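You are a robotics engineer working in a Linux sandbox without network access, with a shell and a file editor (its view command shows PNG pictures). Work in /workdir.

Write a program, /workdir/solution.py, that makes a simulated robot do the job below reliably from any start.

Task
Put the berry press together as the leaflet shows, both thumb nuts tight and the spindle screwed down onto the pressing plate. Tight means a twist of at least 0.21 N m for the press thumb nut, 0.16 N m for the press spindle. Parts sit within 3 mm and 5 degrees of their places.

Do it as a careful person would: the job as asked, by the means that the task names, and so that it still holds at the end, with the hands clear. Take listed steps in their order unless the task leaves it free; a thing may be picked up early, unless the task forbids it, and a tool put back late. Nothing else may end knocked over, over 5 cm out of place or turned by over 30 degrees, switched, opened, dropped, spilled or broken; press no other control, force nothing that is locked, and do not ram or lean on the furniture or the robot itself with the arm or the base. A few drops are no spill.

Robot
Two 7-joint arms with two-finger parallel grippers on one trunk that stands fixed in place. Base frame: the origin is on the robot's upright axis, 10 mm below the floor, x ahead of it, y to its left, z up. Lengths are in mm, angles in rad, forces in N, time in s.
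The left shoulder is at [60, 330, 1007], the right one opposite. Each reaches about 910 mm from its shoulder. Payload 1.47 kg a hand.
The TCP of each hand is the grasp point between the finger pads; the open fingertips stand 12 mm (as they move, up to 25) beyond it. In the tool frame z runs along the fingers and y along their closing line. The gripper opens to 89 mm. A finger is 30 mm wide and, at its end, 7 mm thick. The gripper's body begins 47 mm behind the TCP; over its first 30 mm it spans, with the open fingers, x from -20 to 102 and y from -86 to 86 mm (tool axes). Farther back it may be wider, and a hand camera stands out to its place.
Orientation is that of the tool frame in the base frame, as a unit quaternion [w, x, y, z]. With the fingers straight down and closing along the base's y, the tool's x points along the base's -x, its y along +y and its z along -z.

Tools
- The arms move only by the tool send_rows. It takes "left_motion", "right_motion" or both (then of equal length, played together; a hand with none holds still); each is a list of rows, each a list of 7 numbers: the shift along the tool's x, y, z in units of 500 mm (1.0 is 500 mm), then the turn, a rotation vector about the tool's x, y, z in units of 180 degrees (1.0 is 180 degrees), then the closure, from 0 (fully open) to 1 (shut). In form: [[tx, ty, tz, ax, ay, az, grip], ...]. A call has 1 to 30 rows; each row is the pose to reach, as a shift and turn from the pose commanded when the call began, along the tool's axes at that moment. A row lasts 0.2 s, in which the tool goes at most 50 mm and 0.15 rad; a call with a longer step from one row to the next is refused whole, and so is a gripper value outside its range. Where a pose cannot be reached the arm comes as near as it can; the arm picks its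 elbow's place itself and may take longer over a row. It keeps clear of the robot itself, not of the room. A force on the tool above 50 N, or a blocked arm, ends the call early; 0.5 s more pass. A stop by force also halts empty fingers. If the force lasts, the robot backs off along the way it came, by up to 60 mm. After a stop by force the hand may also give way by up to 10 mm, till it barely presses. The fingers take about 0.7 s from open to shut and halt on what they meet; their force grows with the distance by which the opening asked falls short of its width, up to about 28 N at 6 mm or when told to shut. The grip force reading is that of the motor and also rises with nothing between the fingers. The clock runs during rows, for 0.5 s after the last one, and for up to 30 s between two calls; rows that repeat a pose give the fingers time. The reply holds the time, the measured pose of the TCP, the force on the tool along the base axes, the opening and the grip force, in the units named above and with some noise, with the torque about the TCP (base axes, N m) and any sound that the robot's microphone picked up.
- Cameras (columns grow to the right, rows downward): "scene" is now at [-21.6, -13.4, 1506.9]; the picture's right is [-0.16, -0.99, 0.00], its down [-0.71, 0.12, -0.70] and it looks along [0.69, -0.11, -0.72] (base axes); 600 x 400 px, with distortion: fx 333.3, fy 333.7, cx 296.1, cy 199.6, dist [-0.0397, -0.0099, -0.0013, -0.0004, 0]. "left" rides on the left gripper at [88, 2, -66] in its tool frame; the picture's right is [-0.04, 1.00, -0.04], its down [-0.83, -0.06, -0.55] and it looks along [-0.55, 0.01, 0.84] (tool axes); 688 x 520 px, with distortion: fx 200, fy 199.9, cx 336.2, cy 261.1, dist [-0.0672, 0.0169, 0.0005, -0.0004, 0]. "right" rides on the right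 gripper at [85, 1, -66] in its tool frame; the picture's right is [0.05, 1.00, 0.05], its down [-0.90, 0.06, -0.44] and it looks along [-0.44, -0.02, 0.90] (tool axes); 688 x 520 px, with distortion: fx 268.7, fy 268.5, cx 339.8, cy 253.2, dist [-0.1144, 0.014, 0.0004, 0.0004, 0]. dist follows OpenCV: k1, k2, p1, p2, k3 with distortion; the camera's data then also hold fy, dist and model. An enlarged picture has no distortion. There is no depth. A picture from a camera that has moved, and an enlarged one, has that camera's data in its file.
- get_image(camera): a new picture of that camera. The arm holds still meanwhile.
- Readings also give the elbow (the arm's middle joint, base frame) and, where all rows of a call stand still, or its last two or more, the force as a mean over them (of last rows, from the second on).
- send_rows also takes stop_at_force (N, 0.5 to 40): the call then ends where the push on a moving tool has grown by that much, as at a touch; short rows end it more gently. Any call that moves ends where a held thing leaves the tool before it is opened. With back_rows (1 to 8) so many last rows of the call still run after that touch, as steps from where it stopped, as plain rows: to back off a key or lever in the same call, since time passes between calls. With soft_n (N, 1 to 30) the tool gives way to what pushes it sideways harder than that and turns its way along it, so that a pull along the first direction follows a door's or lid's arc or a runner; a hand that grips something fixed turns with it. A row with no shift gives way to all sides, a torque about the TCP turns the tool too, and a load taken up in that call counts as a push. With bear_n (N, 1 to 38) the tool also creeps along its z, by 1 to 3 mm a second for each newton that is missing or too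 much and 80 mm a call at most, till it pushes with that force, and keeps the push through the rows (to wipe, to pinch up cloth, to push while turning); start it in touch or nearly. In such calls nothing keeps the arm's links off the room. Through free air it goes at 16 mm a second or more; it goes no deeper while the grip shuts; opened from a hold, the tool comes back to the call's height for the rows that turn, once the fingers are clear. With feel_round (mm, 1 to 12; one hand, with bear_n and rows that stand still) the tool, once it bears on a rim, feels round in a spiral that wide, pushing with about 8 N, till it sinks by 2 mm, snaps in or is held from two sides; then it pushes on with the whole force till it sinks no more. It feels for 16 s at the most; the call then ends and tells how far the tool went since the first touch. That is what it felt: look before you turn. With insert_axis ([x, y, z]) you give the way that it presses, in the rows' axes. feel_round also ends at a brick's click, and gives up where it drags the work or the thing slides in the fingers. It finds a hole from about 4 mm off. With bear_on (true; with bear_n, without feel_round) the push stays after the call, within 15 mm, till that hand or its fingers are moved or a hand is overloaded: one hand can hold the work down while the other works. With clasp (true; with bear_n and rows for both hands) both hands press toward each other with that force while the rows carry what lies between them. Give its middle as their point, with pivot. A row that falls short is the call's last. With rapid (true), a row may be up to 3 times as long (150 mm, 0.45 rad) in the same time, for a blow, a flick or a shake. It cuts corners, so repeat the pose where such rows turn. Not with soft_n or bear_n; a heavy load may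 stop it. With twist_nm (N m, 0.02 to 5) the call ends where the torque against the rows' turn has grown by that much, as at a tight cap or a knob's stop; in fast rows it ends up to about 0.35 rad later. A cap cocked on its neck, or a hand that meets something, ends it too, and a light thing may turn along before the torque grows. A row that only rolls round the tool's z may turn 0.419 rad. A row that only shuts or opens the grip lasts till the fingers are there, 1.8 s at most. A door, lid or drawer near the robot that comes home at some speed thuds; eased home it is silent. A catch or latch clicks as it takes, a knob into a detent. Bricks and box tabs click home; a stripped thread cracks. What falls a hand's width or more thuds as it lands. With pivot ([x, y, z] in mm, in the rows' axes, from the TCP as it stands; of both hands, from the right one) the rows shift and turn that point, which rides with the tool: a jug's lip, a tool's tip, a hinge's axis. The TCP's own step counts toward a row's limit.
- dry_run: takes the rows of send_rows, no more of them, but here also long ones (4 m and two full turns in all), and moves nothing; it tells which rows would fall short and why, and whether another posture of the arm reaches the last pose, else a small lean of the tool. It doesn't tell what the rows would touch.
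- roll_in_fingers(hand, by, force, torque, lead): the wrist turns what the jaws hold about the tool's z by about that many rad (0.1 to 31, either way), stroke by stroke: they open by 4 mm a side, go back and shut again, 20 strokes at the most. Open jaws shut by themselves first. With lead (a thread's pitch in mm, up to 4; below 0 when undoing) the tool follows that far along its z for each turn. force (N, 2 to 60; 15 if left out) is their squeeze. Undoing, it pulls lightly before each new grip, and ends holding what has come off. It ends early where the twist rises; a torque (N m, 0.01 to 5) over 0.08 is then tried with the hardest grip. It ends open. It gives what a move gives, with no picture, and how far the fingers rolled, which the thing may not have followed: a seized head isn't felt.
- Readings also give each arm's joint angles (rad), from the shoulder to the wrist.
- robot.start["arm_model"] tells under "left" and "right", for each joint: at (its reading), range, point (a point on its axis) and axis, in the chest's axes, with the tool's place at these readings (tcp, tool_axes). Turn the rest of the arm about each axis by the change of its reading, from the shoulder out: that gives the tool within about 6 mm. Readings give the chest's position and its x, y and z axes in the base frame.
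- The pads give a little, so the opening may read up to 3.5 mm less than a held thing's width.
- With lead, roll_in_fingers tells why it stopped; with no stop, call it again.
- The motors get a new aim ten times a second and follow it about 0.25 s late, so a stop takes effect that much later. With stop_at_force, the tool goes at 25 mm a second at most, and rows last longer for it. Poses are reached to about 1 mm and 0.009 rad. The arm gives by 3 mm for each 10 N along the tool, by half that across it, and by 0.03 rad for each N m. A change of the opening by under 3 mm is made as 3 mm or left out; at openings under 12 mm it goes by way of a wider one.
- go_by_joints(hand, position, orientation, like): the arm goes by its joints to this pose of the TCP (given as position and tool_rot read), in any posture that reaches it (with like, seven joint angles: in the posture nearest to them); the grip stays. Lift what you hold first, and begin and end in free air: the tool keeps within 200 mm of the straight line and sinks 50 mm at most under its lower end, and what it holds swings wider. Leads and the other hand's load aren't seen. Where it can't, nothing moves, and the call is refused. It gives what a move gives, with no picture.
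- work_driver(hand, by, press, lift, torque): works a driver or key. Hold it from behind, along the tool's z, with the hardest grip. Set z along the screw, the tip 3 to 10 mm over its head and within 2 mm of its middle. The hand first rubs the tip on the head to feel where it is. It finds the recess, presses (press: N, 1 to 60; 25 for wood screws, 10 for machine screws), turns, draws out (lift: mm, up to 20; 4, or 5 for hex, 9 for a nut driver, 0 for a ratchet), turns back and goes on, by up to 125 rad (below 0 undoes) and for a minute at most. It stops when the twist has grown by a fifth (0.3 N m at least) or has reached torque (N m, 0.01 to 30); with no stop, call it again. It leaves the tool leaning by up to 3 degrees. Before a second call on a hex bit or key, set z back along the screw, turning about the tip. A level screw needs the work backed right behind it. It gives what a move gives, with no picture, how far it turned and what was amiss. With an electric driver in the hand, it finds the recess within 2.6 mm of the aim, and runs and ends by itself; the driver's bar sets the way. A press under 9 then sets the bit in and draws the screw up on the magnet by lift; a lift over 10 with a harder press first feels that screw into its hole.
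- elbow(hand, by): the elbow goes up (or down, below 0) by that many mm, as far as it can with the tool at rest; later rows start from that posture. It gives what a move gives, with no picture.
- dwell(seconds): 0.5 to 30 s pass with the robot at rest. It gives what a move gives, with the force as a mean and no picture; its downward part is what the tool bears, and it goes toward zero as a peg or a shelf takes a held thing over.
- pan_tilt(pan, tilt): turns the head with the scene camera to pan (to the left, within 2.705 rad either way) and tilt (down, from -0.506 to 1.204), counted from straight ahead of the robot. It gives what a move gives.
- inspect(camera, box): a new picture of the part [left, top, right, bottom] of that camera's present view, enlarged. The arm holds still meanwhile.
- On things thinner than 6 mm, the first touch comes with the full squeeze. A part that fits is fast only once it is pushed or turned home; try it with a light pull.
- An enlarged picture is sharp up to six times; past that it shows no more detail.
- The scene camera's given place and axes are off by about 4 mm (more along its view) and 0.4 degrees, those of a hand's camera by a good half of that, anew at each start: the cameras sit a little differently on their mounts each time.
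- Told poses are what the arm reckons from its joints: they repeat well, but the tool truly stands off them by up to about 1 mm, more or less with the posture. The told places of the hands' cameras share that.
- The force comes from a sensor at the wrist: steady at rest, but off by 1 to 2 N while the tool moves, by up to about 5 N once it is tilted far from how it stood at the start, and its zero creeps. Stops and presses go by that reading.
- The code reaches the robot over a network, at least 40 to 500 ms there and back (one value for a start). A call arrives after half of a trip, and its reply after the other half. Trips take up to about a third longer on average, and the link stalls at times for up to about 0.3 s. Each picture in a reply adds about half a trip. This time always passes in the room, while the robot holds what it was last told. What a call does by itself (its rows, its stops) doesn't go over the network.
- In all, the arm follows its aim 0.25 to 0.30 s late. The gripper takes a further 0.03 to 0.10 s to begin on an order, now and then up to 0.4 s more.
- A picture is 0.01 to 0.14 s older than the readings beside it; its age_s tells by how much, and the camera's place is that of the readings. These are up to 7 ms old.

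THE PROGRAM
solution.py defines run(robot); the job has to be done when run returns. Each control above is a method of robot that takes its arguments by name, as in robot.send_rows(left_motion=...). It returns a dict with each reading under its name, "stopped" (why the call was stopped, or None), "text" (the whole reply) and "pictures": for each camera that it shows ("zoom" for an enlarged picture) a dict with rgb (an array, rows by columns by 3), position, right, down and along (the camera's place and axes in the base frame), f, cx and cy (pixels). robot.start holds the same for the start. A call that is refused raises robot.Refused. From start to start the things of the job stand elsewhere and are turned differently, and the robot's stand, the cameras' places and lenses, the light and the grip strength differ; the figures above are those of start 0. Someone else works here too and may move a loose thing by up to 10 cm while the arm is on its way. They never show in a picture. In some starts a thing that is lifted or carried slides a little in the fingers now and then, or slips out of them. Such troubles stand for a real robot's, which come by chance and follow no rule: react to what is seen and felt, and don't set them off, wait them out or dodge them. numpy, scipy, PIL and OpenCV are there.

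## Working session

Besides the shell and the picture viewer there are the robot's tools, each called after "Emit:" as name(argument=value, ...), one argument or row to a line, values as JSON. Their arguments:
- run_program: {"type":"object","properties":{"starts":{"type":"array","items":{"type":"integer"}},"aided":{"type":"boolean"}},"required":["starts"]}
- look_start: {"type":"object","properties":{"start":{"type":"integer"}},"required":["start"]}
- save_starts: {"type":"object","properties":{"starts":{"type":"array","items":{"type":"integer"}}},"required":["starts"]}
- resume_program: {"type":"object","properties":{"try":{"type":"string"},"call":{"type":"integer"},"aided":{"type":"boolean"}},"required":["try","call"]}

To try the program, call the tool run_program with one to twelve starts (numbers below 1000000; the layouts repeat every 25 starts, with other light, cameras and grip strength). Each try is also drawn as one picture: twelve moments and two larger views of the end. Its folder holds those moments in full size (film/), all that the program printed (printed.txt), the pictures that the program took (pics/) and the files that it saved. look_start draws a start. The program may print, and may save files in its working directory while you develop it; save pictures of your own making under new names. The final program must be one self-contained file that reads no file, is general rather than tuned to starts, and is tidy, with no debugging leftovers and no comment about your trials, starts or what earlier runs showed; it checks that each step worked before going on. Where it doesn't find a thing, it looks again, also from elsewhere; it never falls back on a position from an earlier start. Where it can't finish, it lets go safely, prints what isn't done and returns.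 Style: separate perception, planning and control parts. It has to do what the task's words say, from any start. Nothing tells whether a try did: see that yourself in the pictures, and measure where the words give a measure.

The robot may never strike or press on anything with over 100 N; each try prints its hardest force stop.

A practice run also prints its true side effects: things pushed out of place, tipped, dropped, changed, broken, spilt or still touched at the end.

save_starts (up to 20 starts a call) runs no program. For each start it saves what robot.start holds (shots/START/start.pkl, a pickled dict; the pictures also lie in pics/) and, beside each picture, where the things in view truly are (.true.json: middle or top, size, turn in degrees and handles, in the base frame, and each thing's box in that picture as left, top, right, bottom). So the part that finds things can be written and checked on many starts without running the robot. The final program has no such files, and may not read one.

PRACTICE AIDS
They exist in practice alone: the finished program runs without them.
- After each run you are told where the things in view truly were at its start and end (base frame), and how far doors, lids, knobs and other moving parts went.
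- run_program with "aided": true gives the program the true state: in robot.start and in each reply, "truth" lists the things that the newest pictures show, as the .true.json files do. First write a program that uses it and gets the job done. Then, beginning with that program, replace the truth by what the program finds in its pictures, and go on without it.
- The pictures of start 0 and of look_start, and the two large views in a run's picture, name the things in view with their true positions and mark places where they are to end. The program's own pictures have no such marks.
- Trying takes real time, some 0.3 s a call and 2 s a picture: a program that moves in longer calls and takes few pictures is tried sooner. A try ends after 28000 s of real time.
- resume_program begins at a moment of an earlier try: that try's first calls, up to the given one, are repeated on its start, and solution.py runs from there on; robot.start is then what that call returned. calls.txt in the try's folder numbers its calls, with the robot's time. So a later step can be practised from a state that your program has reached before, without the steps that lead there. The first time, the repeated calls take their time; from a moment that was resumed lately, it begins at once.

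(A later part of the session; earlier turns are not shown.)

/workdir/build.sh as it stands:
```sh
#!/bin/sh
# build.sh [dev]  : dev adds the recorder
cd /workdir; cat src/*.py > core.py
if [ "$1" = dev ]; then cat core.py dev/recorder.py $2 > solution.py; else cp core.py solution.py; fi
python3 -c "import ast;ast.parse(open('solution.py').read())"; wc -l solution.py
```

```bash
cd /workdir && cat src/f_job.py
```

```text
# ======================================================================================
# The job
# ======================================================================================


class Lookout:
    """Moves the cameras about, and keeps the scene up to date with what they show."""

    def __init__(self, body, scene):
        self.body, self.scene = body, scene

    def wait(self, *hands):
        for hand in hands:
            arm, goal = self.body.arms[hand], waiting_pose(hand, self.scene)
            if norm(origin(arm.pose - goal)) > 15 or angle_between(axis(arm.pose, 0), axis(goal, 0)) > 5 * DEG:
                arm.travel(goal, self.scene)
            if arm.opening < WIDEST - 3:
                arm.jaws(WIDEST)

    def turn_of(self, hand):
        """Gives this arm the table to itself."""
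        self.wait(*(other for other in HANDS if other != hand))
        return self.body.arms[hand]

    def look_round(self, point, radius, hand=None, rolls=(0, 0, 0)):
        """Views of a point: by the head camera, and from three sides by a hand's."""
        hand = hand or min(HANDS, key=lambda hand: norm(point - SHOULDER[hand]))
        arm, ahead, views = self.turn_of(hand), heading(point - SHOULDER[hand]), []
        for bearing, slant, roll in zip((-115, 180, 115), (0.5, 0.1, 0.5), rolls):
            like, direction = tool_pose(point, ahead + roll * DEG), Z + slant * towards(ahead + bearing * DEG)
            tool, _ = viewpoint(hand, self.body.cameras[hand].mount, like, point, direction, 250 + radius / 2, self.scene)
            if tool is not None:
                with contextlib.suppress(Mishap):
                    arm.travel(tool, self.scene)
                    views.append(self.body.look(hand, point, radius))
        return views or [self.body.look("scene", point, radius)]

    def watch(self, hand, point, radius):
        """Views of a point from where the cameras now are; the working hand's own camera counts most."""
        views = [self.body.look(name, point, radius) for name in (hand, "scene", *(other for other in HANDS if other != hand))]
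        views[0].sway, views[2].sway = 0.3, 1.5
        return views

    def find_pan(self):
        """Finds the pan, and from it the table's height and the size of the press."""
        scene, gaze = self.scene, heading(axis(self.body.cameras["scene"].mount, 2))
        for distance, aside in itertools.product((800, 550, 1050), (0, 0.35, -0.35)):
            spot = distance * towards(gaze + aside) + (scene.table + 50) * Z
            glance = self.body.look("scene", spot, 230)
            for guess in glimpse_pan(glance, scene, spot):
                scene.things.append(guess)
                views = self.look_round(guess.middle, 135)
                scene.forget(guess)
                pan = size_up_pan(views, guess)
                if pan.match > SURE["pan"]:
                    line_up(glance, pan, [])
                    fit(views + [glance], {pan: Play(4, (0.1, 0.1, 2), 0.01)}, [], (6, 4, 2.5, 1.5, 1.2), calibrate=True)
                    scene.table, scene.size = pan.pose[2, 3], pan.size
                    scene.things.append(pan)
                    return
        raise Mishap("the pan was not found")

    def calibrate(self):
        """Finds how far the cameras are off their told places, from views of the pan by all of them."""
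        pan = self.scene.one("pan")
        views = [view for hand in reversed(HANDS) for view in self.look_round(pan.middle, 125, hand, (70, 0, -70))]
        self.wait(*HANDS)
        views.append(self.body.look("scene", pan.middle, 125))
        line_up(views[-1], pan, self.scene.without(pan))
        fit(views, {pan: Play(5, (0.1, 0.1, 3), 0.01)}, self.scene.without(pan), (6, 4, 2.5, 1.5, 1.2, 1, 1), calibrate=True)
        for thing in self.scene.without(pan):
            thing.pose, thing.size = shift(0, 0, pan.pose[2, 3] - self.scene.table) @ thing.pose, pan.size
        self.scene.table, self.scene.size = pan.pose[2, 3], pan.size

    def glimpse(self, kind, spots):
        """The likeliest thing of this kind in the head camera's views of these spots."""
        found = [thing for spot, view in spots for thing in search([view], self.scene, kind, spot, 250)]
        return max(found, key=lambda thing: thing.match, default=None)

    def find_surroundings(self):
        """Finds the rack, the table's edge and the leaflet; gives a spot for the hoop, the plate and the beam."""
        scene, centre = self.scene, origin(self.scene.one("pan").pose)
        self.wait(*HANDS)
        spots = [(spot, self.body.look("scene", spot, 230)) for spot in (centre + (-150, y, 20) for y in (320, -320))]
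        rack = self.glimpse("rack", spots)
        behind = (rack.middle if rack else spots[0][0]) + (300, 0, 130)
        leaflet = self.glimpse("leaflet", [(behind, self.body.look("scene", behind, 280))])
        if leaflet and leaflet.match > SURE["leaflet"]:
            scene.things.append(leaflet)
        hints = [self.glimpse(kind, spots) for kind in ("hoop", "plate", "beam")]
        self.find(("rack",), rack.middle if rack else spots[0][0])
        if scene.lacks("rack"):
            raise Mishap("the staves' rack was not found")
        self.wait(*HANDS)
        scene.table_edge, _ = find_table_edge([self.body.look("scene", scene.one("rack").world((-70, -260, 0)), 150)], scene)
        return np.mean([hint.middle for hint in hints if hint and hint.match > 0.7 * SURE[hint.kind]] or [spots[1][0]], 0)

    def find(self, kinds, near, fallen=False, looks=None):
        """Looks round a place, and then ever farther off, until all things of these kinds are found."""
        for spot in search_spots(near, self.scene)[:looks]:
            if not any(map(self.scene.lacks, kinds)):
                break
            views = self.look_round(spot, 175)
            if fallen:
                self.wait(*HANDS)
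                self.take_stock(views + [self.body.look("scene", spot, 175)], spot)
            else:
                self.pick_out(views, kinds, spot)

    def pick_out(self, views, kinds, spot, fallen=False):
        for kind in filter(self.scene.lacks, kinds):
            found = search(views, self.scene, kind, spot, 160, self.scene.lacks(kind), fallen)
            self.scene.things += [thing for thing in found if thing.match > SURE[kind]]

    def look_in_seats(self, views, kind):
        """Notes the missing things of this kind that prove to be in a seat, or part way in."""
        for seat in self.scene.free_seats(kind):
            guess = Thing(kind, seat.pose, self.scene.size)
            refit(views, guess, {guess: Play(1, 1.5)}, self.scene.things, along_seat(guess))
            if self.scene.lacks(kind) and guess.seen > 100 and guess.match > SURE[kind]:
                self.scene.things.append(guess)

    def take_stock(self, views, spot):
        """Sees which things round a spot have left their places, and looks there for all that are missing."""
        scene, rack = self.scene, self.scene.one("rack")
        self.review(views, [rack] + scene.loose())
        self.pick_out(views, ["rack"], spot)
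        scene.things += [rack] * scene.lacks("rack")
        for fallen, kind in itertools.product((False, True), ("hoop", "plate", "beam", "spindle", "stave", "nut")):
            if scene.lacks(kind):
                for view in views:
                    view.discount(scene.things)
                if not fallen:
                    self.look_in_seats(views, kind)
                self.pick_out(views, [kind], spot, fallen)
        for thing in scene.loose():
            scene.note_if_seated(thing)

    def review(self, views, things):
        """Forgets those of the things that the views should show in their places, but don't."""
        for thing in things:
            again = thing.at(thing.pose)
            fit(views, {again: Play(2, 2)}, self.scene.without(thing))
            if again.seen > 30 and not is_there(again, min(again.seen / 100, 1)):
                self.scene.forget(thing)

    def find_pan_again(self):
        """Finds the pan near where it is thought to be. Gives the views."""
        scene, pan = self.scene, self.scene.one("pan")
        for hand in sorted(HANDS, key=lambda hand: norm(pan.middle - SHOULDER[hand])):
            views = self.look_round(pan.middle, 160, hand)
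            turned = [pan.at(pan.pose @ turn(angle * DEG * Z)) for angle in range(-39, 40, 3)]
            found = [pan.at(pan.pose)] + first(6, sweep(views, turned, 110))
            for guess in found:
                riders = [thing.at(guess.pose @ pose) for thing, pose in scene.fitted.items()]
                fit(views, {guess: resting_play(guess, 4)}, riders + scene.without(pan, *scene.fitted))
            best = by_match(found)[0]
            if best.match > SURE["pan"]:
                pan.pose = best.pose
                scene.follow_pan()
                return views
        raise Mishap("the pan was lost from view")

    def measure(self, hand, thing, play, base=None, poses=()):
        """Brings the thing's pose up to date, together with that of the base that it is on or over."""
        views = self.watch(hand, thing.middle - 10 * Z, thing.shape.radius + (25 if base else 10))
        plays = {thing: play, **({base: Play((2, 2, 0.1), (0.02, 0.02, 0.7))} if base else {})}
        refit(views, thing, plays, self.scene.without(*plays), poses)
        if base and not is_there(base):
            nudged = [shift(offset) @ base.pose @ turn(angle * DEG * Z)
                      for offset in level_grid(np.zeros(3), 8, 2).reshape(-1, 3) for angle in np.arange(-6, 7, 1.5)]
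            refit(views, base, plays, self.scene.without(*plays), np.array(nudged))
        if base not in self.scene.fitted and thing not in self.scene.fitted:
            self.scene.follow_pan()
        for measured in plays:
            if not is_there(measured):
                raise Mishap(f"the {measured.kind} isn't where it should be")

    def measure_held(self, arm, base):
        """Measures how a thing sits between the fingers, where it may have slid or turned."""
        tool, slides = arm.pose, np.arange(-12, 13, 2)
        turns = np.array([turn(angle * DEG * Y) for angle in range(-20, 21, 2)])
        poses = np.vstack([tool @ shift(x, 0, z) @ turns @ arm.grip for x in slides for z in slides])
        self.measure(arm.hand, arm.load, Play((2, 0.15, 2), (0.3, 2, 0.3), axes=tool), base, poses)
        arm.hold(arm.load)


MOST_ACTIONS, MOST_SETBACKS = 45, 10
PUSH = {"stave": 6, "hoop": 6, "plate": 5, "beam": 7, "nut": 3, "spindle": 4}  # N
THREADS = {"nut": (1.25, 0.28), "spindle": (3.7, 0.23)}  # pitch, and the twist to reach in N m
TIGHT_HEIGHT = {"nut": POST_SHOULDER + BEAM_HEIGHT, "spindle": PAN_FLOOR + PLATE_HEIGHT}


class Job:
    """The steps of the leaflet, each checked before the next."""

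    def __init__(self, robot):
        self.body, self.scene = Body(robot), Scene()
        self.lookout = Lookout(self.body, self.scene)
        self.lost_at, self.tight = {}, []

    def survey(self):
        """Finds the pan, brings it within reach, and finds the parts."""
        lookout, scene = self.lookout, self.scene
        for hand, arm in self.body.arms.items():
            arm.unwind(waiting_pose(hand, scene))
        lookout.find_pan()
        lookout.find(("hoop", "plate", "beam"), lookout.find_surroundings(), looks=5)
        self.bring_pan_near()
        lookout.calibrate()
        rack = scene.one("rack")
        scene.forget(rack)
        lookout.find(("rack", "stave"), rack.world((80, 10, 0)), looks=4)
        scene.things += [rack] * scene.lacks("rack")
        lookout.find(("spindle", "nut"), rack.world((100, 180, 0)), looks=4)

    def bring_pan_near(self):
        """Tows the pan by its spout to where the hands can work on it from above."""
        pan, goal = self.scene.one("pan"), pan_goal(self.scene)
        for _ in range(4):
            if dot(origin(pan.pose) - goal, axis(pan.pose, 0)) < 20:
                return
            hand, poses = plan_tow(pan, goal)
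            arm = self.lookout.turn_of(hand)
            arm.opening = 50
            arm.travel(poses[0] @ shift(-50 * Z), self.scene)
            if arm.reach(poses[0], 8) < 5:
                arm.jaws(0)
                if abs(arm.gap - 23.5 * pan.size) < 4:
                    lifted = [shift(7 * Z) @ pose for pose in poses[:1] * 3 + poses]
                    arm.send(lifted + [shift(5 * Z + 2 * axis(poses[-1], 0)) @ poses[-1]])
                    moved = arm.pose @ inverse(poses[0]) @ pan.pose
                    pan.pose = frame((*origin(moved)[:2], self.scene.table), Z, axis(moved, 0))
                    self.scene.follow_pan()
                arm.jaws(50)
            arm.move(arm.aim @ shift(-60 * Z))
            self.lookout.find_pan_again()

    def to_do(self, kind):
        """What is still to be done with the things of this kind, in words; None if nothing is."""
        fitted = [thing for thing in self.scene.fitted if thing.kind == kind]
        missing = len(self.scene.loose(kind)) + self.scene.lacks(kind)
        if missing:
            return f"{missing} x {kind} not in place"
        return f"{kind} not tight" if kind in THREADS and any(thing not in self.tight for thing in fitted) else None

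    def assemble(self):
        """Works at the leaflet's first unfinished step until none is left, and a last look at the press agrees."""
        for _ in range(MOST_ACTIONS):
            if not any(map(self.to_do, PARTS)):
                self.check_press()
            kind = next(filter(self.to_do, PARTS), None)
            if not kind:
                return
            if sum(self.scene.setbacks.values()) > MOST_SETBACKS:
                break
            self.act(kind)
        raise Mishap("too much has gone wrong")

    def act(self, kind):
        """Tightens what is slack, or else carries one thing of this kind."""
        slack = [thing for thing in self.scene.fitted if thing.kind == kind and kind in THREADS and thing not in self.tight]
        thing, move = (slack[0], None) if slack else self.next_move(kind)
        hand = move.hand if move else screwing_pose(thing)[0]
        try:
            if move:
                self.carry(thing, move)
            else:
                self.screw_down(thing)
        except Mishap as mishap:
            print(f"{mishap}; looking again")
            if not isinstance(mishap, Dropped):
                self.scene.setbacks[kind, hand, move and move.grasp.tilt] += 1
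            self.recover(self.body.arms[hand], thing)

    def next_move(self, kind):
        """The thing of this kind to carry next, and how. Where there's none, or no way to take it, it looks again."""
        scene = self.scene
        for looks in (0, 1, 4, None):
            self.lookout.find((kind,), self.lost_at.get(kind, scene.one("rack").middle), True, looks)
            loose = scene.loose(kind)
            for thing, seat in pair_up(loose, scene.free_seats(kind), scene) if loose else ():
                move = plan_move(thing, seat, scene)
                if move:
                    return thing, move
                self.lost_at[kind] = thing.middle
            scene.forget(*loose)
        raise Mishap(f"no hand can bring the {kind} to its place" if loose else f"the {kind} was not found")

    def carry(self, thing, move):
        """Takes the thing to the move's seat; if that can't be done, it goes back to where it was."""
        arm, rack = self.lookout.turn_of(move.hand), self.scene.one("rack")
        self.take(arm, thing, move.grasp)
        relative = inverse(rack.pose) @ thing.pose
        home = Seat(rack, shift(origin(relative) * (1 / rack.size - 1)) @ relative, RAIL_TOP - BOARD_TOP)
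        try:
            if not arm.lift(30):
                self.let_go(arm, thing, move.grasp)
                raise Mishap(f"the {thing.kind} is stuck")
            self.put(arm, move)
        except Mishap:
            if arm.load:
                self.put(arm, move._replace(seat=home, twin=np.eye(4)), by_sight=False)
            raise
        self.check_seated(arm.hand, thing, move.seat.base)

    def take(self, arm, thing, grasp):
        """Looks at the thing once more, and grips it."""
        arm.opening = grasp.opening
        arm.travel(stand_off(arm.hand, thing.pose @ grasp.pose, grasp, self.scene, thing), self.scene)
        self.lookout.measure(arm.hand, thing, resting_play(thing, 2))
        if arm.reach(thing.pose @ grasp.pose, 5) > 3.5:
            raise Mishap(f"the fingers met something on their way to the {thing.kind}")
        arm.jaws(0)
        if not -3.5 < arm.gap - grasp.width < 2.5:
            self.scene.ghosts += [thing] * (arm.gap < 3)
            raise Mishap(f"the fingers didn't close on the {thing.kind}")
        thing.pose = arm.pose @ grasp.squared(inverse(arm.pose) @ thing.pose)
        arm.hold(thing)

    def put(self, arm, move, by_sight=True):
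        """Carries what the arm holds over the seat, lines it up by sight, lowers it by feel and lets go."""
        thing, seat = arm.load, move.seat
        deep_enough = np.clip(seat.depth / 2, 2, 5) if seat.depth else 5

        def tool(over_rim, aside=(0, 0, 0)):
            return shift((seat.depth + over_rim) * Z + aside) @ seat.pose @ move.twin @ inverse(arm.grip)

        def offset():
            return thing.middle - thing.at(seat.pose).middle

        arm.travel(eased(arm.hand, tool(28)), self.scene)
        for aside in np.vstack([np.zeros((2, 3)), 1.5 * towards(np.array([2, 0, 1, 3]) * np.pi / 2)]):
            if by_sight:
                arm.send(steps(arm.hand, arm.aim, tool(11), 5), stop_at_force=PUSH[thing.kind])
                self.lookout.measure_held(arm, seat.base)
            arm.settle(tool(4, aside))
            for _ in range(3):
                touched = arm.feel(-(max(offset()[2], -2) + 5) * Z, PUSH[thing.kind], 3)
                if touched and not 2 < offset()[2] < seat.depth - 3:
                    break
            if by_sight and thing.kind in THREADS and deep_enough <= offset()[2] < seat.depth + 3:
                arm.feel_round(2.5)
            if not by_sight or (touched and offset()[2] < deep_enough) or not arm.lift(seat.depth + 11 - offset()[2]):
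                self.let_go(arm, thing, move.grasp)
                return
        raise Mishap(f"the {thing.kind} wouldn't go in")

    def let_go(self, arm, thing, grasp):
        arm.release(grasp.opening)
        arm.move(stand_off(arm.hand, arm.aim, grasp, self.scene, thing), 10)

    def check_seated(self, hand, thing, base):
        """Looks at a thing that has been put down, and notes it as fitted if it sits in one of its seats."""
        self.lookout.measure(hand, thing, Play((1.5, 1.5, 0.7), 1.5), base, along_seat(thing))
        self.scene.note_if_seated(thing)

    def screw_down(self, thing):
        """Turns a nut or the spindle until it is tight, and sees that it has gone all the way down."""
        hand, tool, grasp = screwing_pose(thing)
        arm = self.lookout.turn_of(hand)
        arm.opening = grasp.opening
        arm.travel(eased(hand, shift(30 * Z) @ tool), self.scene)
        if arm.reach(tool, 4) > 3.5:
            raise Mishap(f"the fingers met something on their way to the {thing.kind}")
        stopped = next(filter(None, (arm.roll(25, *THREADS[thing.kind]) for _ in range(6))), "it turns on and on")
        thing.pose = shift(0, 0, arm.pose[2, 3] - tool[2, 3]) @ thing.pose
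        self.let_go(arm, thing, grasp)
        self.lookout.measure(hand, thing, Play((1, 1, 2), (1, 1, 5)), self.scene.one("beam"), along_seat(thing))
        self.scene.note_fitted(thing)
        if "torque asked for" not in stopped:
            raise Mishap(f"the {thing.kind} isn't tight: {stopped}")
        if self.scene.one("pan").local(origin(thing.pose))[2] > TIGHT_HEIGHT[thing.kind] + 3:
            raise Mishap(f"the {thing.kind} has stuck on its way down")
        self.tight.append(thing)

    def get_clear(self, arm):
        """Sets down what the hand may still hold, opens it, and draws it back."""
        if arm.load:
            with contextlib.suppress(Dropped):
                arm.feel((self.scene.table - arm.load.skin[:, 2].min()) * Z, 4, 5)
        arm.release(max(arm.opening, min(arm.gap + 12, WIDEST)))
        arm.send(steps(arm.hand, arm.aim, eased(arm.hand, arm.aim @ shift(-40 * Z)), 10))

    def recover(self, arm, thing):
        """After a mishap with a thing: gets the hand clear, and sees anew how the press and the thing stand."""
        self.get_clear(arm)
        self.lost_at[thing.kind] = thing.middle
        if thing not in self.scene.fitted:
            self.scene.forget(thing)
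        self.check_press()
        self.lookout.find((thing.kind,), thing.middle, True, 1)
        if norm(pan_goal(self.scene) - origin(self.scene.one("pan").pose)) > 55:
            with contextlib.suppress(Mishap):
                self.bring_pan_near()
            self.check_press()

    def check_press(self):
        """Looks whether the parts last put in are still there; they keep the earlier ones in their places."""
        views = self.lookout.find_pan_again()
        self.lookout.review(views, self.scene.loose())
        for kind in reversed(PARTS):
            self.lookout.review(views, [thing for thing in self.scene.fitted if thing.kind == kind])
            if kind not in THREADS and not self.to_do(kind):
                break

    def give_up(self):
        for hand, arm in self.body.arms.items():
            with contextlib.suppress(Mishap):
                self.get_clear(arm)
                self.lookout.wait(hand)


def run(robot):
    job = Job(robot)
    try:
        job.survey()
        job.assemble()
        job.lookout.wait(*HANDS)
    except Mishap as mishap:
        print(f"Stopping: {mishap}")
        job.give_up()
    left = list(filter(None, map(job.to_do, PARTS)))
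    print(f"Not done: {', '.join(left)}" if left else "The press is together, with the nuts and the spindle tight.")
```

```bash
cd /workdir && ./build.sh dev dev/x_flip.py && grep -h "PRINT" runs/026_start50/log.txt runs/026_start76/log.txt runs/026_start52/log.txt runs/026_start61/log.txt | head -30
```

```text
1993 solution.py
[374 779s] PRINT the nut isn't where it should be; looking again
[491 1260s] PRINT The press is together, with the nuts and the spindle tight.
[492 1260s] PRINT real 1982s cpu 75s
[467 1211s] PRINT the spindle isn't where it should be; looking again
[535 1474s] PRINT The press is together, with the nuts and the spindle tight.
[536 1474s] PRINT real 2299s cpu 76s
[439 1097s] PRINT the spindle isn't where it should be; looking again
[506 1363s] PRINT The press is together, with the nuts and the spindle tight.
[507 1363s] PRINT real 2233s cpu 67s
[226 465s] PRINT the stave slipped out of the right hand; looking again
[529 1438s] PRINT The press is together, with the nuts and the spindle tight.
[530 1438s] PRINT real 2362s cpu 70s
```

Emit:
run_program(
  starts=[77,79,82,83,84,87],
  aided=true,
)

```text
start 77: the program ran to its end; ended at 1371 s after 604 calls; force stops 0; side effects: none; picture: runs/027_start77/film.png
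truly, at the start (base frame, mm): press pan middle [776.0, -61.0, 843.0], turned -78.0 degrees; basket stave middle [560.0, 237.0, 805.0], turned 94.0 degrees; basket stave middle [548.0, 141.0, 805.0], turned 91.0 degrees; basket stave middle [603.0, 240.0, 805.0], turned 94.0 degrees; basket stave middle [609.0, 158.0, 805.0], turned 94.0 degrees; basket stave middle [646.0, 243.0, 805.0], turned -86.0 degrees; basket stave middle [652.0, 161.0, 805.0], turned -86.0 degrees; basket stave middle [690.0, 246.0, 805.0], turned -86.0 degrees; basket stave middle [695.0, 164.0, 805.0], turned -86.0 degrees; basket hoop middle [744.0, -444.0, 767.0], turned -86.0 degrees; pressing plate middle [736.0, -278.0, 807.0], turned -86.0 degrees; press beam middle [612.0, -357.0, 780.0], turned 94.0 degrees; press thumb nut middle [730.0, 348.0, 764.0], turned -8.0 degrees; press thumb nut middle [562.0, 368.0, 753.0], turned -73.0 degrees; press spindle middle [668.0, 395.0, 761.0], turned -62.0 degrees
truly, at the end (base frame, mm): press pan middle [589.0, -63.0, 843.0], turned -88.0 degrees; basket stave middle [550.0, -87.0, 835.0], turned 115.0 degrees; basket stave middle [853.0, -124.0, 750.0], turned 24.0 degrees; basket stave middle [656.0, -83.0, 835.0], turned 70.0 degrees; basket stave middle [548.0, -43.0, 835.0], turned -110.0 degrees; basket stave middle [578.0, -10.0, 835.0], turned 25.0 degrees; basket stave middle [622.0, -8.0, 835.0], turned -20.0 degrees; basket stave middle [583.0, -117.0, 835.0], turned -20.0 degrees; basket stave middle [654.0, -39.0, 835.0], turned -65.0 degrees; basket hoop middle [744.0, -444.0, 767.0], turned -86.0 degrees; pressing plate middle [736.0, -278.0, 807.0], turned -86.0 degrees; press beam middle [603.0, -63.0, 921.0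], turned -88.0 degrees; press thumb nut middle [598.0, 39.0, 942.0], turned -21.0 degrees; press thumb nut middle [606.0, -164.0, 942.0], turned 114.0 degrees; press spindle middle [686.0, 401.0, 761.0], turned 6.0 degrees
laid stave 80
the stave slipped out of the right hand; looking again
SKIP no hand can bring the stave to its place
lay mishap the nut slipped out of the left hand
laid nut 80
The press is together, with the nuts and the spindle tight.
real 2071s cpu 443s

start 79: the program ran to its end; ended at 1329 s after 603 calls; force stops 0; side effects: none; picture: runs/027_start79/film.png
truly, at the start (base frame, mm): press pan middle [759.0, -95.0, 828.0], turned -80.0 degrees; basket stave middle [536.0, 213.0, 790.0], turned 95.0 degrees; basket stave middle [544.0, 122.0, 790.0], turned 95.0 degrees; basket stave middle [579.0, 216.0, 790.0], turned 93.0 degrees; basket stave middle [586.0, 135.0, 790.0], turned 95.0 degrees; basket stave middle [622.0, 220.0, 790.0], turned -85.0 degrees; basket stave middle [630.0, 139.0, 790.0], turned -85.0 degrees; basket stave middle [666.0, 224.0, 790.0], turned -85.0 degrees; basket stave middle [673.0, 142.0, 790.0], turned -85.0 degrees; basket hoop middle [735.0, -464.0, 752.0], turned -85.0 degrees; pressing plate middle [723.0, -300.0, 792.0], turned -85.0 degrees; press beam middle [593.0, -418.0, 765.0], turned 97.0 degrees; press thumb nut middle [604.0, 265.0, 749.0], turned -25.0 degrees; press thumb nut middle [626.0, 345.0, 738.0], turned 100.0 degrees; press spindle middle [533.0, 383.0, 746.0], turned -156.0 degrees; stave board middle [633.0, 207.0, 753.0], turned -85.0 degrees
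truly, at the end (base frame, mm): press pan middle [582.0, -68.0, 828.0], turned -101.0 degrees; basket stave middle [643.0, -102.0, 820.0], turned 57.0 degrees; basket stave middle [607.0, -127.0, 820.0], turned 12.0 degrees; basket stave middle [547.0, -39.0, 820.0], turned 57.0 degrees; basket stave middle [627.0, -22.0, 820.0], turned -33.0 degrees; basket stave middle [563.0, -118.0, 820.0], turned -33.0 degrees; basket stave middle [652.0, -59.0, 820.0], turned -78.0 degrees; basket stave middle [584.0, -14.0, 820.0], turned 12.0 degrees; basket stave middle [539.0, -82.0, 820.0], turned -78.0 degrees; basket hoop middle [735.0, -464.0, 752.0], turned -85.0 degrees; pressing plate middle [723.0, -300.0, 792.0], turned -85.0 degrees; press beam middle [596.0, -71.0, 906.0], turned -101.0 degrees; press thumb nut middle [576.0, -170.0, 927.0], turned 169.0 degrees; press thumb nut middle [566.0, 139.0, 755.0], turned -86.0 degrees; press spindle middle [533.0, 383.0, 746.0], turned -156.0 degrees
laid stave 80
the beam slipped out of the right hand; looking again
lay mishap the nut slipped out of the left hand
laid nut 80
the nut slipped out of the left hand; looking again
Stopping: no hand can bring the nut to its place
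Not done: 1 x nut not in place
real 1822s cpu 241s

start 82: the program ran to its end; ended at 1029 s after 598 calls; force stops 0; side effects: none; picture: runs/027_start82/film.png
truly, at the start (base frame, mm): press pan middle [843.0, -185.0, 829.0], turned -95.0 degrees; basket stave middle [563.0, 145.0, 792.0], turned 89.0 degrees; basket stave middle [579.0, 70.0, 792.0], turned 89.0 degrees; basket stave middle [623.0, 149.0, 792.0], turned 89.0 degrees; basket stave middle [621.0, 69.0, 792.0], turned 89.0 degrees; basket stave middle [665.0, 148.0, 792.0], turned -91.0 degrees; basket stave middle [664.0, 69.0, 792.0], turned -91.0 degrees; basket stave middle [707.0, 148.0, 792.0], turned -91.0 degrees; basket stave middle [706.0, 68.0, 792.0], turned -91.0 degrees; basket hoop middle [717.0, -542.0, 754.0], turned -88.0 degrees; pressing plate middle [674.0, -394.0, 792.0], turned -105.0 degrees; press beam middle [599.0, -491.0, 766.0], turned 106.0 degrees; press thumb nut middle [706.0, 305.0, 741.0], turned 18.0 degrees; press thumb nut middle [613.0, 211.0, 752.0], turned -144.0 degrees; press spindle middle [577.0, 304.0, 749.0], turned 134.0 degrees; stave board middle [674.0, 134.0, 756.0], turned -91.0 degrees
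truly, at the end (base frame, mm): press pan middle [597.0, -119.0, 829.0], turned -109.0 degrees; basket stave middle [665.0, -119.0, 821.0], turned 94.0 degrees; basket stave middle [651.0, -160.0, 821.0], turned 49.0 degrees; basket stave middle [606.0, -67.0, 821.0], turned -176.0 degrees; basket stave middle [613.0, -179.0, 821.0], turned 4.0 degrees; basket stave middle [553.0, -126.0, 821.0], turned -86.0 degrees; basket stave middle [567.0, -86.0, 821.0], turned 49.0 degrees; basket stave middle [572.0, -165.0, 821.0], turned -41.0 degrees; basket stave middle [646.0, -80.0, 821.0], turned -41.0 degrees; basket hoop middle [717.0, -542.0, 754.0], turned -88.0 degrees; pressing plate middle [674.0, -394.0, 792.0], turned -105.0 degrees; press beam middle [609.0, -123.0, 904.0], turned -109.0 degrees; press thumb nut middle [641.0, -30.0, 926.0], turned 3.0 degrees; press thumb nut middle [578.0, -216.0, 926.0], turned 107.0 degrees; press spindle middle [577.0, 304.0, 749.0], turned 134.0 degrees; hoop board middle [674.0, -473.0, 744.0], turned -88.0 degrees
laid stave 80
lay mishap the left arm was stopped: stopped in row 2 (left hand): the force on the tool changed by as much as was asked; the commanded pose now lies on the row's line, as far along as the tool got
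laid nut 80
The press is together, with the nuts and the spindle tight.
real 1525s cpu 141s

start 83: the program ran to its end; ended at 1279 s after 629 calls; force stops 0; side effects: none; picture: runs/027_start83/film.png
truly, at the start (base frame, mm): press pan middle [793.0, -232.0, 848.0], turned -87.0 degrees; basket stave middle [555.0, 89.0, 809.0], turned 84.0 degrees; basket stave middle [546.0, 6.0, 809.0], turned 84.0 degrees; basket stave middle [599.0, 85.0, 809.0], turned 84.0 degrees; basket stave middle [571.0, -8.0, 809.0], turned 86.0 degrees; basket stave middle [643.0, 80.0, 809.0], turned -96.0 degrees; basket stave middle [634.0, -3.0, 809.0], turned -96.0 degrees; basket stave middle [687.0, 75.0, 809.0], turned -96.0 degrees; basket stave middle [678.0, -8.0, 809.0], turned -96.0 degrees; basket hoop middle [650.0, -590.0, 769.0], turned -94.0 degrees; pressing plate middle [664.0, -436.0, 809.0], turned -94.0 degrees; press beam middle [514.0, -532.0, 781.0], turned 74.0 degrees; press thumb nut middle [647.0, 145.0, 768.0], turned -55.0 degrees; press thumb nut middle [551.0, 236.0, 756.0], turned 133.0 degrees; press spindle middle [537.0, 174.0, 771.0], turned 133.0 degrees
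truly, at the end (base frame, mm): press pan middle [569.0, -191.0, 848.0], turned -100.0 degrees; basket stave middle [614.0, -144.0, 840.0], turned -33.0 degrees; basket stave middle [640.0, -181.0, 840.0], turned -78.0 degrees; basket stave middle [595.0, -251.0, 840.0], turned 12.0 degrees; basket stave middle [524.0, -206.0, 840.0], turned 102.0 degrees; basket stave middle [532.0, -162.0, 840.0], turned -122.0 degrees; basket stave middle [632.0, -225.0, 840.0], turned -122.0 degrees; basket stave middle [569.0, -136.0, 840.0], turned 12.0 degrees; basket stave middle [551.0, -243.0, 840.0], turned 147.0 degrees; basket hoop middle [650.0, -590.0, 769.0], turned -94.0 degrees; pressing plate middle [664.0, -436.0, 809.0], turned -94.0 degrees; press beam middle [582.0, -194.0, 927.0], turned -100.0 degrees; press thumb nut middle [565.0, -295.0, 947.0], turned -168.0 degrees; press thumb nut middle [600.0, -92.0, 947.0], turned 159.0 degrees; press spindle middle [542.0, 179.0, 771.0], turned 87.0 degrees; hoop board middle [613.0, -519.0, 759.0], turned -94.0 degrees
laid stave 80
laid nut 170
laid nut 80
the right arm was stopped: the arm fell short; looking again
The press is together, with the nuts and the spindle tight.
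real 1827s cpu 175s

start 84: the program ran to its end; ended at 2343 s after 1004 calls; force stops 0; side effects: bp nut1 on the floor; picture: runs/027_start84/film.png
truly, at the start (base frame, mm): press pan middle [815.0, -90.0, 837.0], turned -88.0 degrees; basket stave middle [596.0, 214.0, 801.0], turned 91.0 degrees; basket stave middle [597.0, 135.0, 801.0], turned 91.0 degrees; basket stave middle [638.0, 214.0, 801.0], turned 91.0 degrees; basket stave middle [639.0, 135.0, 801.0], turned 91.0 degrees; basket stave middle [680.0, 215.0, 801.0], turned -89.0 degrees; basket stave middle [681.0, 136.0, 801.0], turned -89.0 degrees; basket stave middle [722.0, 216.0, 801.0], turned -89.0 degrees; basket stave middle [723.0, 136.0, 801.0], turned -89.0 degrees; basket hoop middle [751.0, -451.0, 764.0], turned -86.0 degrees; pressing plate middle [775.0, -271.0, 802.0], turned 173.0 degrees; press beam middle [604.0, -389.0, 776.0], turned 108.0 degrees; press thumb nut middle [638.0, 367.0, 750.0], turned -156.0 degrees; press thumb nut middle [779.0, 367.0, 750.0], turned 61.0 degrees; press spindle middle [744.0, 275.0, 798.0], turned 119.0 degrees; stave board middle [690.0, 201.0, 765.0], turned -89.0 degrees
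truly, at the end (base frame, mm): 
lay mishap the stave slipped out of the left hand
laid nut 170
laid nut 80
the left arm was stopped: it has no clear way; looking again
the fingers met something on their way to the nut; looking again
the right arm was stopped: it has no clear way; looking again
the fingers met something on their way to the nut; looking again
the left arm was stopped: it has no clear way; looking again
the right arm was stopped: it has no clear way; looking again
the fingers met something on their way to the nut; looking again
the fingers met something on their way to the nut; looking again
the fingers met something on their way to the nut; looking again
the nut slipped out of the left hand; looking again
Stopping: no hand can bring the nut to its place
Not done: 1 x nut not in place
real 3159s cpu 583s

start 87: the program ran to its end; ended at 1055 s after 570 calls; force stops 0; side effects: none; picture: runs/027_start87/film.png
truly, at the start (base frame, mm): press pan middle [773.0, -272.0, 832.0], turned -95.0 degrees; basket stave middle [588.0, 69.0, 795.0], turned 82.0 degrees; basket stave middle [578.0, -24.0, 795.0], turned 84.0 degrees; basket stave middle [629.0, 64.0, 795.0], turned 84.0 degrees; basket stave middle [621.0, -14.0, 795.0], turned 84.0 degrees; basket stave middle [671.0, 60.0, 795.0], turned -96.0 degrees; basket stave middle [663.0, -19.0, 795.0], turned -96.0 degrees; basket stave middle [713.0, 56.0, 795.0], turned -96.0 degrees; basket stave middle [705.0, -23.0, 795.0], turned -96.0 degrees; basket hoop middle [653.0, -633.0, 759.0], turned -96.0 degrees; pressing plate middle [675.0, -467.0, 797.0], turned -128.0 degrees; press beam middle [519.0, -557.0, 771.0], turned 73.0 degrees; press thumb nut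 middle [686.0, 145.0, 756.0], turned -99.0 degrees; press thumb nut middle [748.0, 175.0, 745.0], turned 111.0 degrees; press spindle middle [650.0, 216.0, 753.0], turned 146.0 degrees; hoop board middle [619.0, -553.0, 749.0], turned -96.0 degrees
truly, at the end (base frame, mm): press pan middle [581.0, -196.0, 832.0], turned -114.0 degrees; basket stave middle [649.0, -202.0, 824.0], turned -91.0 degrees; basket stave middle [633.0, -163.0, 824.0], turned -46.0 degrees; basket stave middle [553.0, -239.0, 824.0], turned -46.0 degrees; basket stave middle [537.0, -200.0, 824.0], turned 89.0 degrees; basket stave middle [631.0, -242.0, 824.0], turned -136.0 degrees; basket stave middle [592.0, -257.0, 824.0], turned 179.0 degrees; basket stave middle [594.0, -146.0, 824.0], turned -1.0 degrees; basket stave middle [554.0, -161.0, 824.0], turned -136.0 degrees; basket hoop middle [653.0, -633.0, 759.0], turned -96.0 degrees; pressing plate middle [675.0, -467.0, 797.0], turned -128.0 degrees; press beam middle [594.0, -201.0, 907.0], turned -114.0 degrees; press thumb nut middle [632.0, -112.0, 926.0], turned 141.0 degrees; press thumb nut middle [554.0, -291.0, 926.0], turned -180.0 degrees; press spindle middle [650.0, 216.0, 753.0], turned 146.0 degrees; hoop board middle [619.0, -553.0, 749.0], turned -96.0 degrees
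lay mishap the stave slipped out of the right hand
the stave slipped out of the left hand; looking again
lay mishap the nut isn't where it should be
laid nut 80
The press is together, with the nuts and the spindle tight.
real 1444s cpu 129s
```

```bash
cd /workdir; for s in 77 79 82 84; do echo == $s; grep "PRINT" runs/027_start$s/log.txt | cut -c1-160; done; cat dev/lg.sh
```

```text
== 77
[177 348s] PRINT laid stave 80
[236 460s] PRINT the stave slipped out of the right hand; looking again
[387 898s] PRINT SKIP no hand can bring the stave to its place
[450 1056s] PRINT lay mishap the nut slipped out of the left hand
[523 1208s] PRINT laid nut 80
[603 1370s] PRINT The press is together, with the nuts and the spindle tight.
[604 1370s] PRINT real 2071s cpu 443s
== 79
[223 455s] PRINT laid stave 80
[337 680s] PRINT the beam slipped out of the right hand; looking again
[389 798s] PRINT lay mishap the nut slipped out of the left hand
[465 942s] PRINT laid nut 80
[529 1062s] PRINT the nut slipped out of the left hand; looking again
[596 1290s] PRINT Stopping: no hand can bring the nut to its place
[602 1329s] PRINT Not done: 1 x nut not in place
[603 1329s] PRINT real 1822s cpu 241s
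== 82
[234 414s] PRINT laid stave 80
[430 737s] PRINT lay mishap the left arm was stopped: stopped in row 2 (left hand): the force on the tool changed by as much as was asked; the commanded pose no
[504 879s] PRINT laid nut 80
[597 1029s] PRINT The press is together, with the nuts and the spindle tight.
[598 1029s] PRINT real 1525s cpu 141s
== 84
[146 313s] PRINT lay mishap the stave slipped out of the left hand
[482 910s] PRINT laid nut 170
[527 985s] PRINT laid nut 80
[577 1098s] PRINT the left arm was stopped: it has no clear way; looking again
[632 1226s] PRINT the fingers met something on their way to the nut; looking again
[657 1297s] PRINT the right arm was stopped: it has no clear way; looking again
[686 1368s] PRINT the fingers met something on their way to the nut; looking again
[711 1437s] PRINT the left arm was stopped: it has no clear way; looking again
[737 1516s] PRINT the right arm was stopped: it has no clear way; looking again
[771 1607s] PRINT the fingers met something on their way to the nut; looking again
[805 1695s] PRINT the fingers met something on their way to the nut; looking again
[834 1770s] PRINT the fingers met something on their way to the nut; looking again
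[867 1856s] PRINT the nut slipped out of the left hand; looking again
[997 2304s] PRINT Stopping: no hand can bring the nut to its place
[1003 2342s] PRINT Not done: 1 x nut not in place
[1004 2342s] PRINT real 3159s cpu 583s
#!/bin/bash
# lg.sh run from to : log lines between call numbers, shortened
awk -v a=$2 -v b=$3 '/^\[/{split(substr($1,2),x," "); n=x[1]+0} n>=a&&n<=b' /workdir/runs/$1/log.txt | grep -v " look \|off aim" | sed -e 's/stopped in row \([0-9]*\) ([a-z]* hand): the force on the tool changed.*/TOUCH \1/' -e 's/send_rows/s/' -e "s/'stop_at_force': //" -e 's/j567 \[[^]]*\]//' -e 's/  */ /g' | cut -c1-${4:-200}
```

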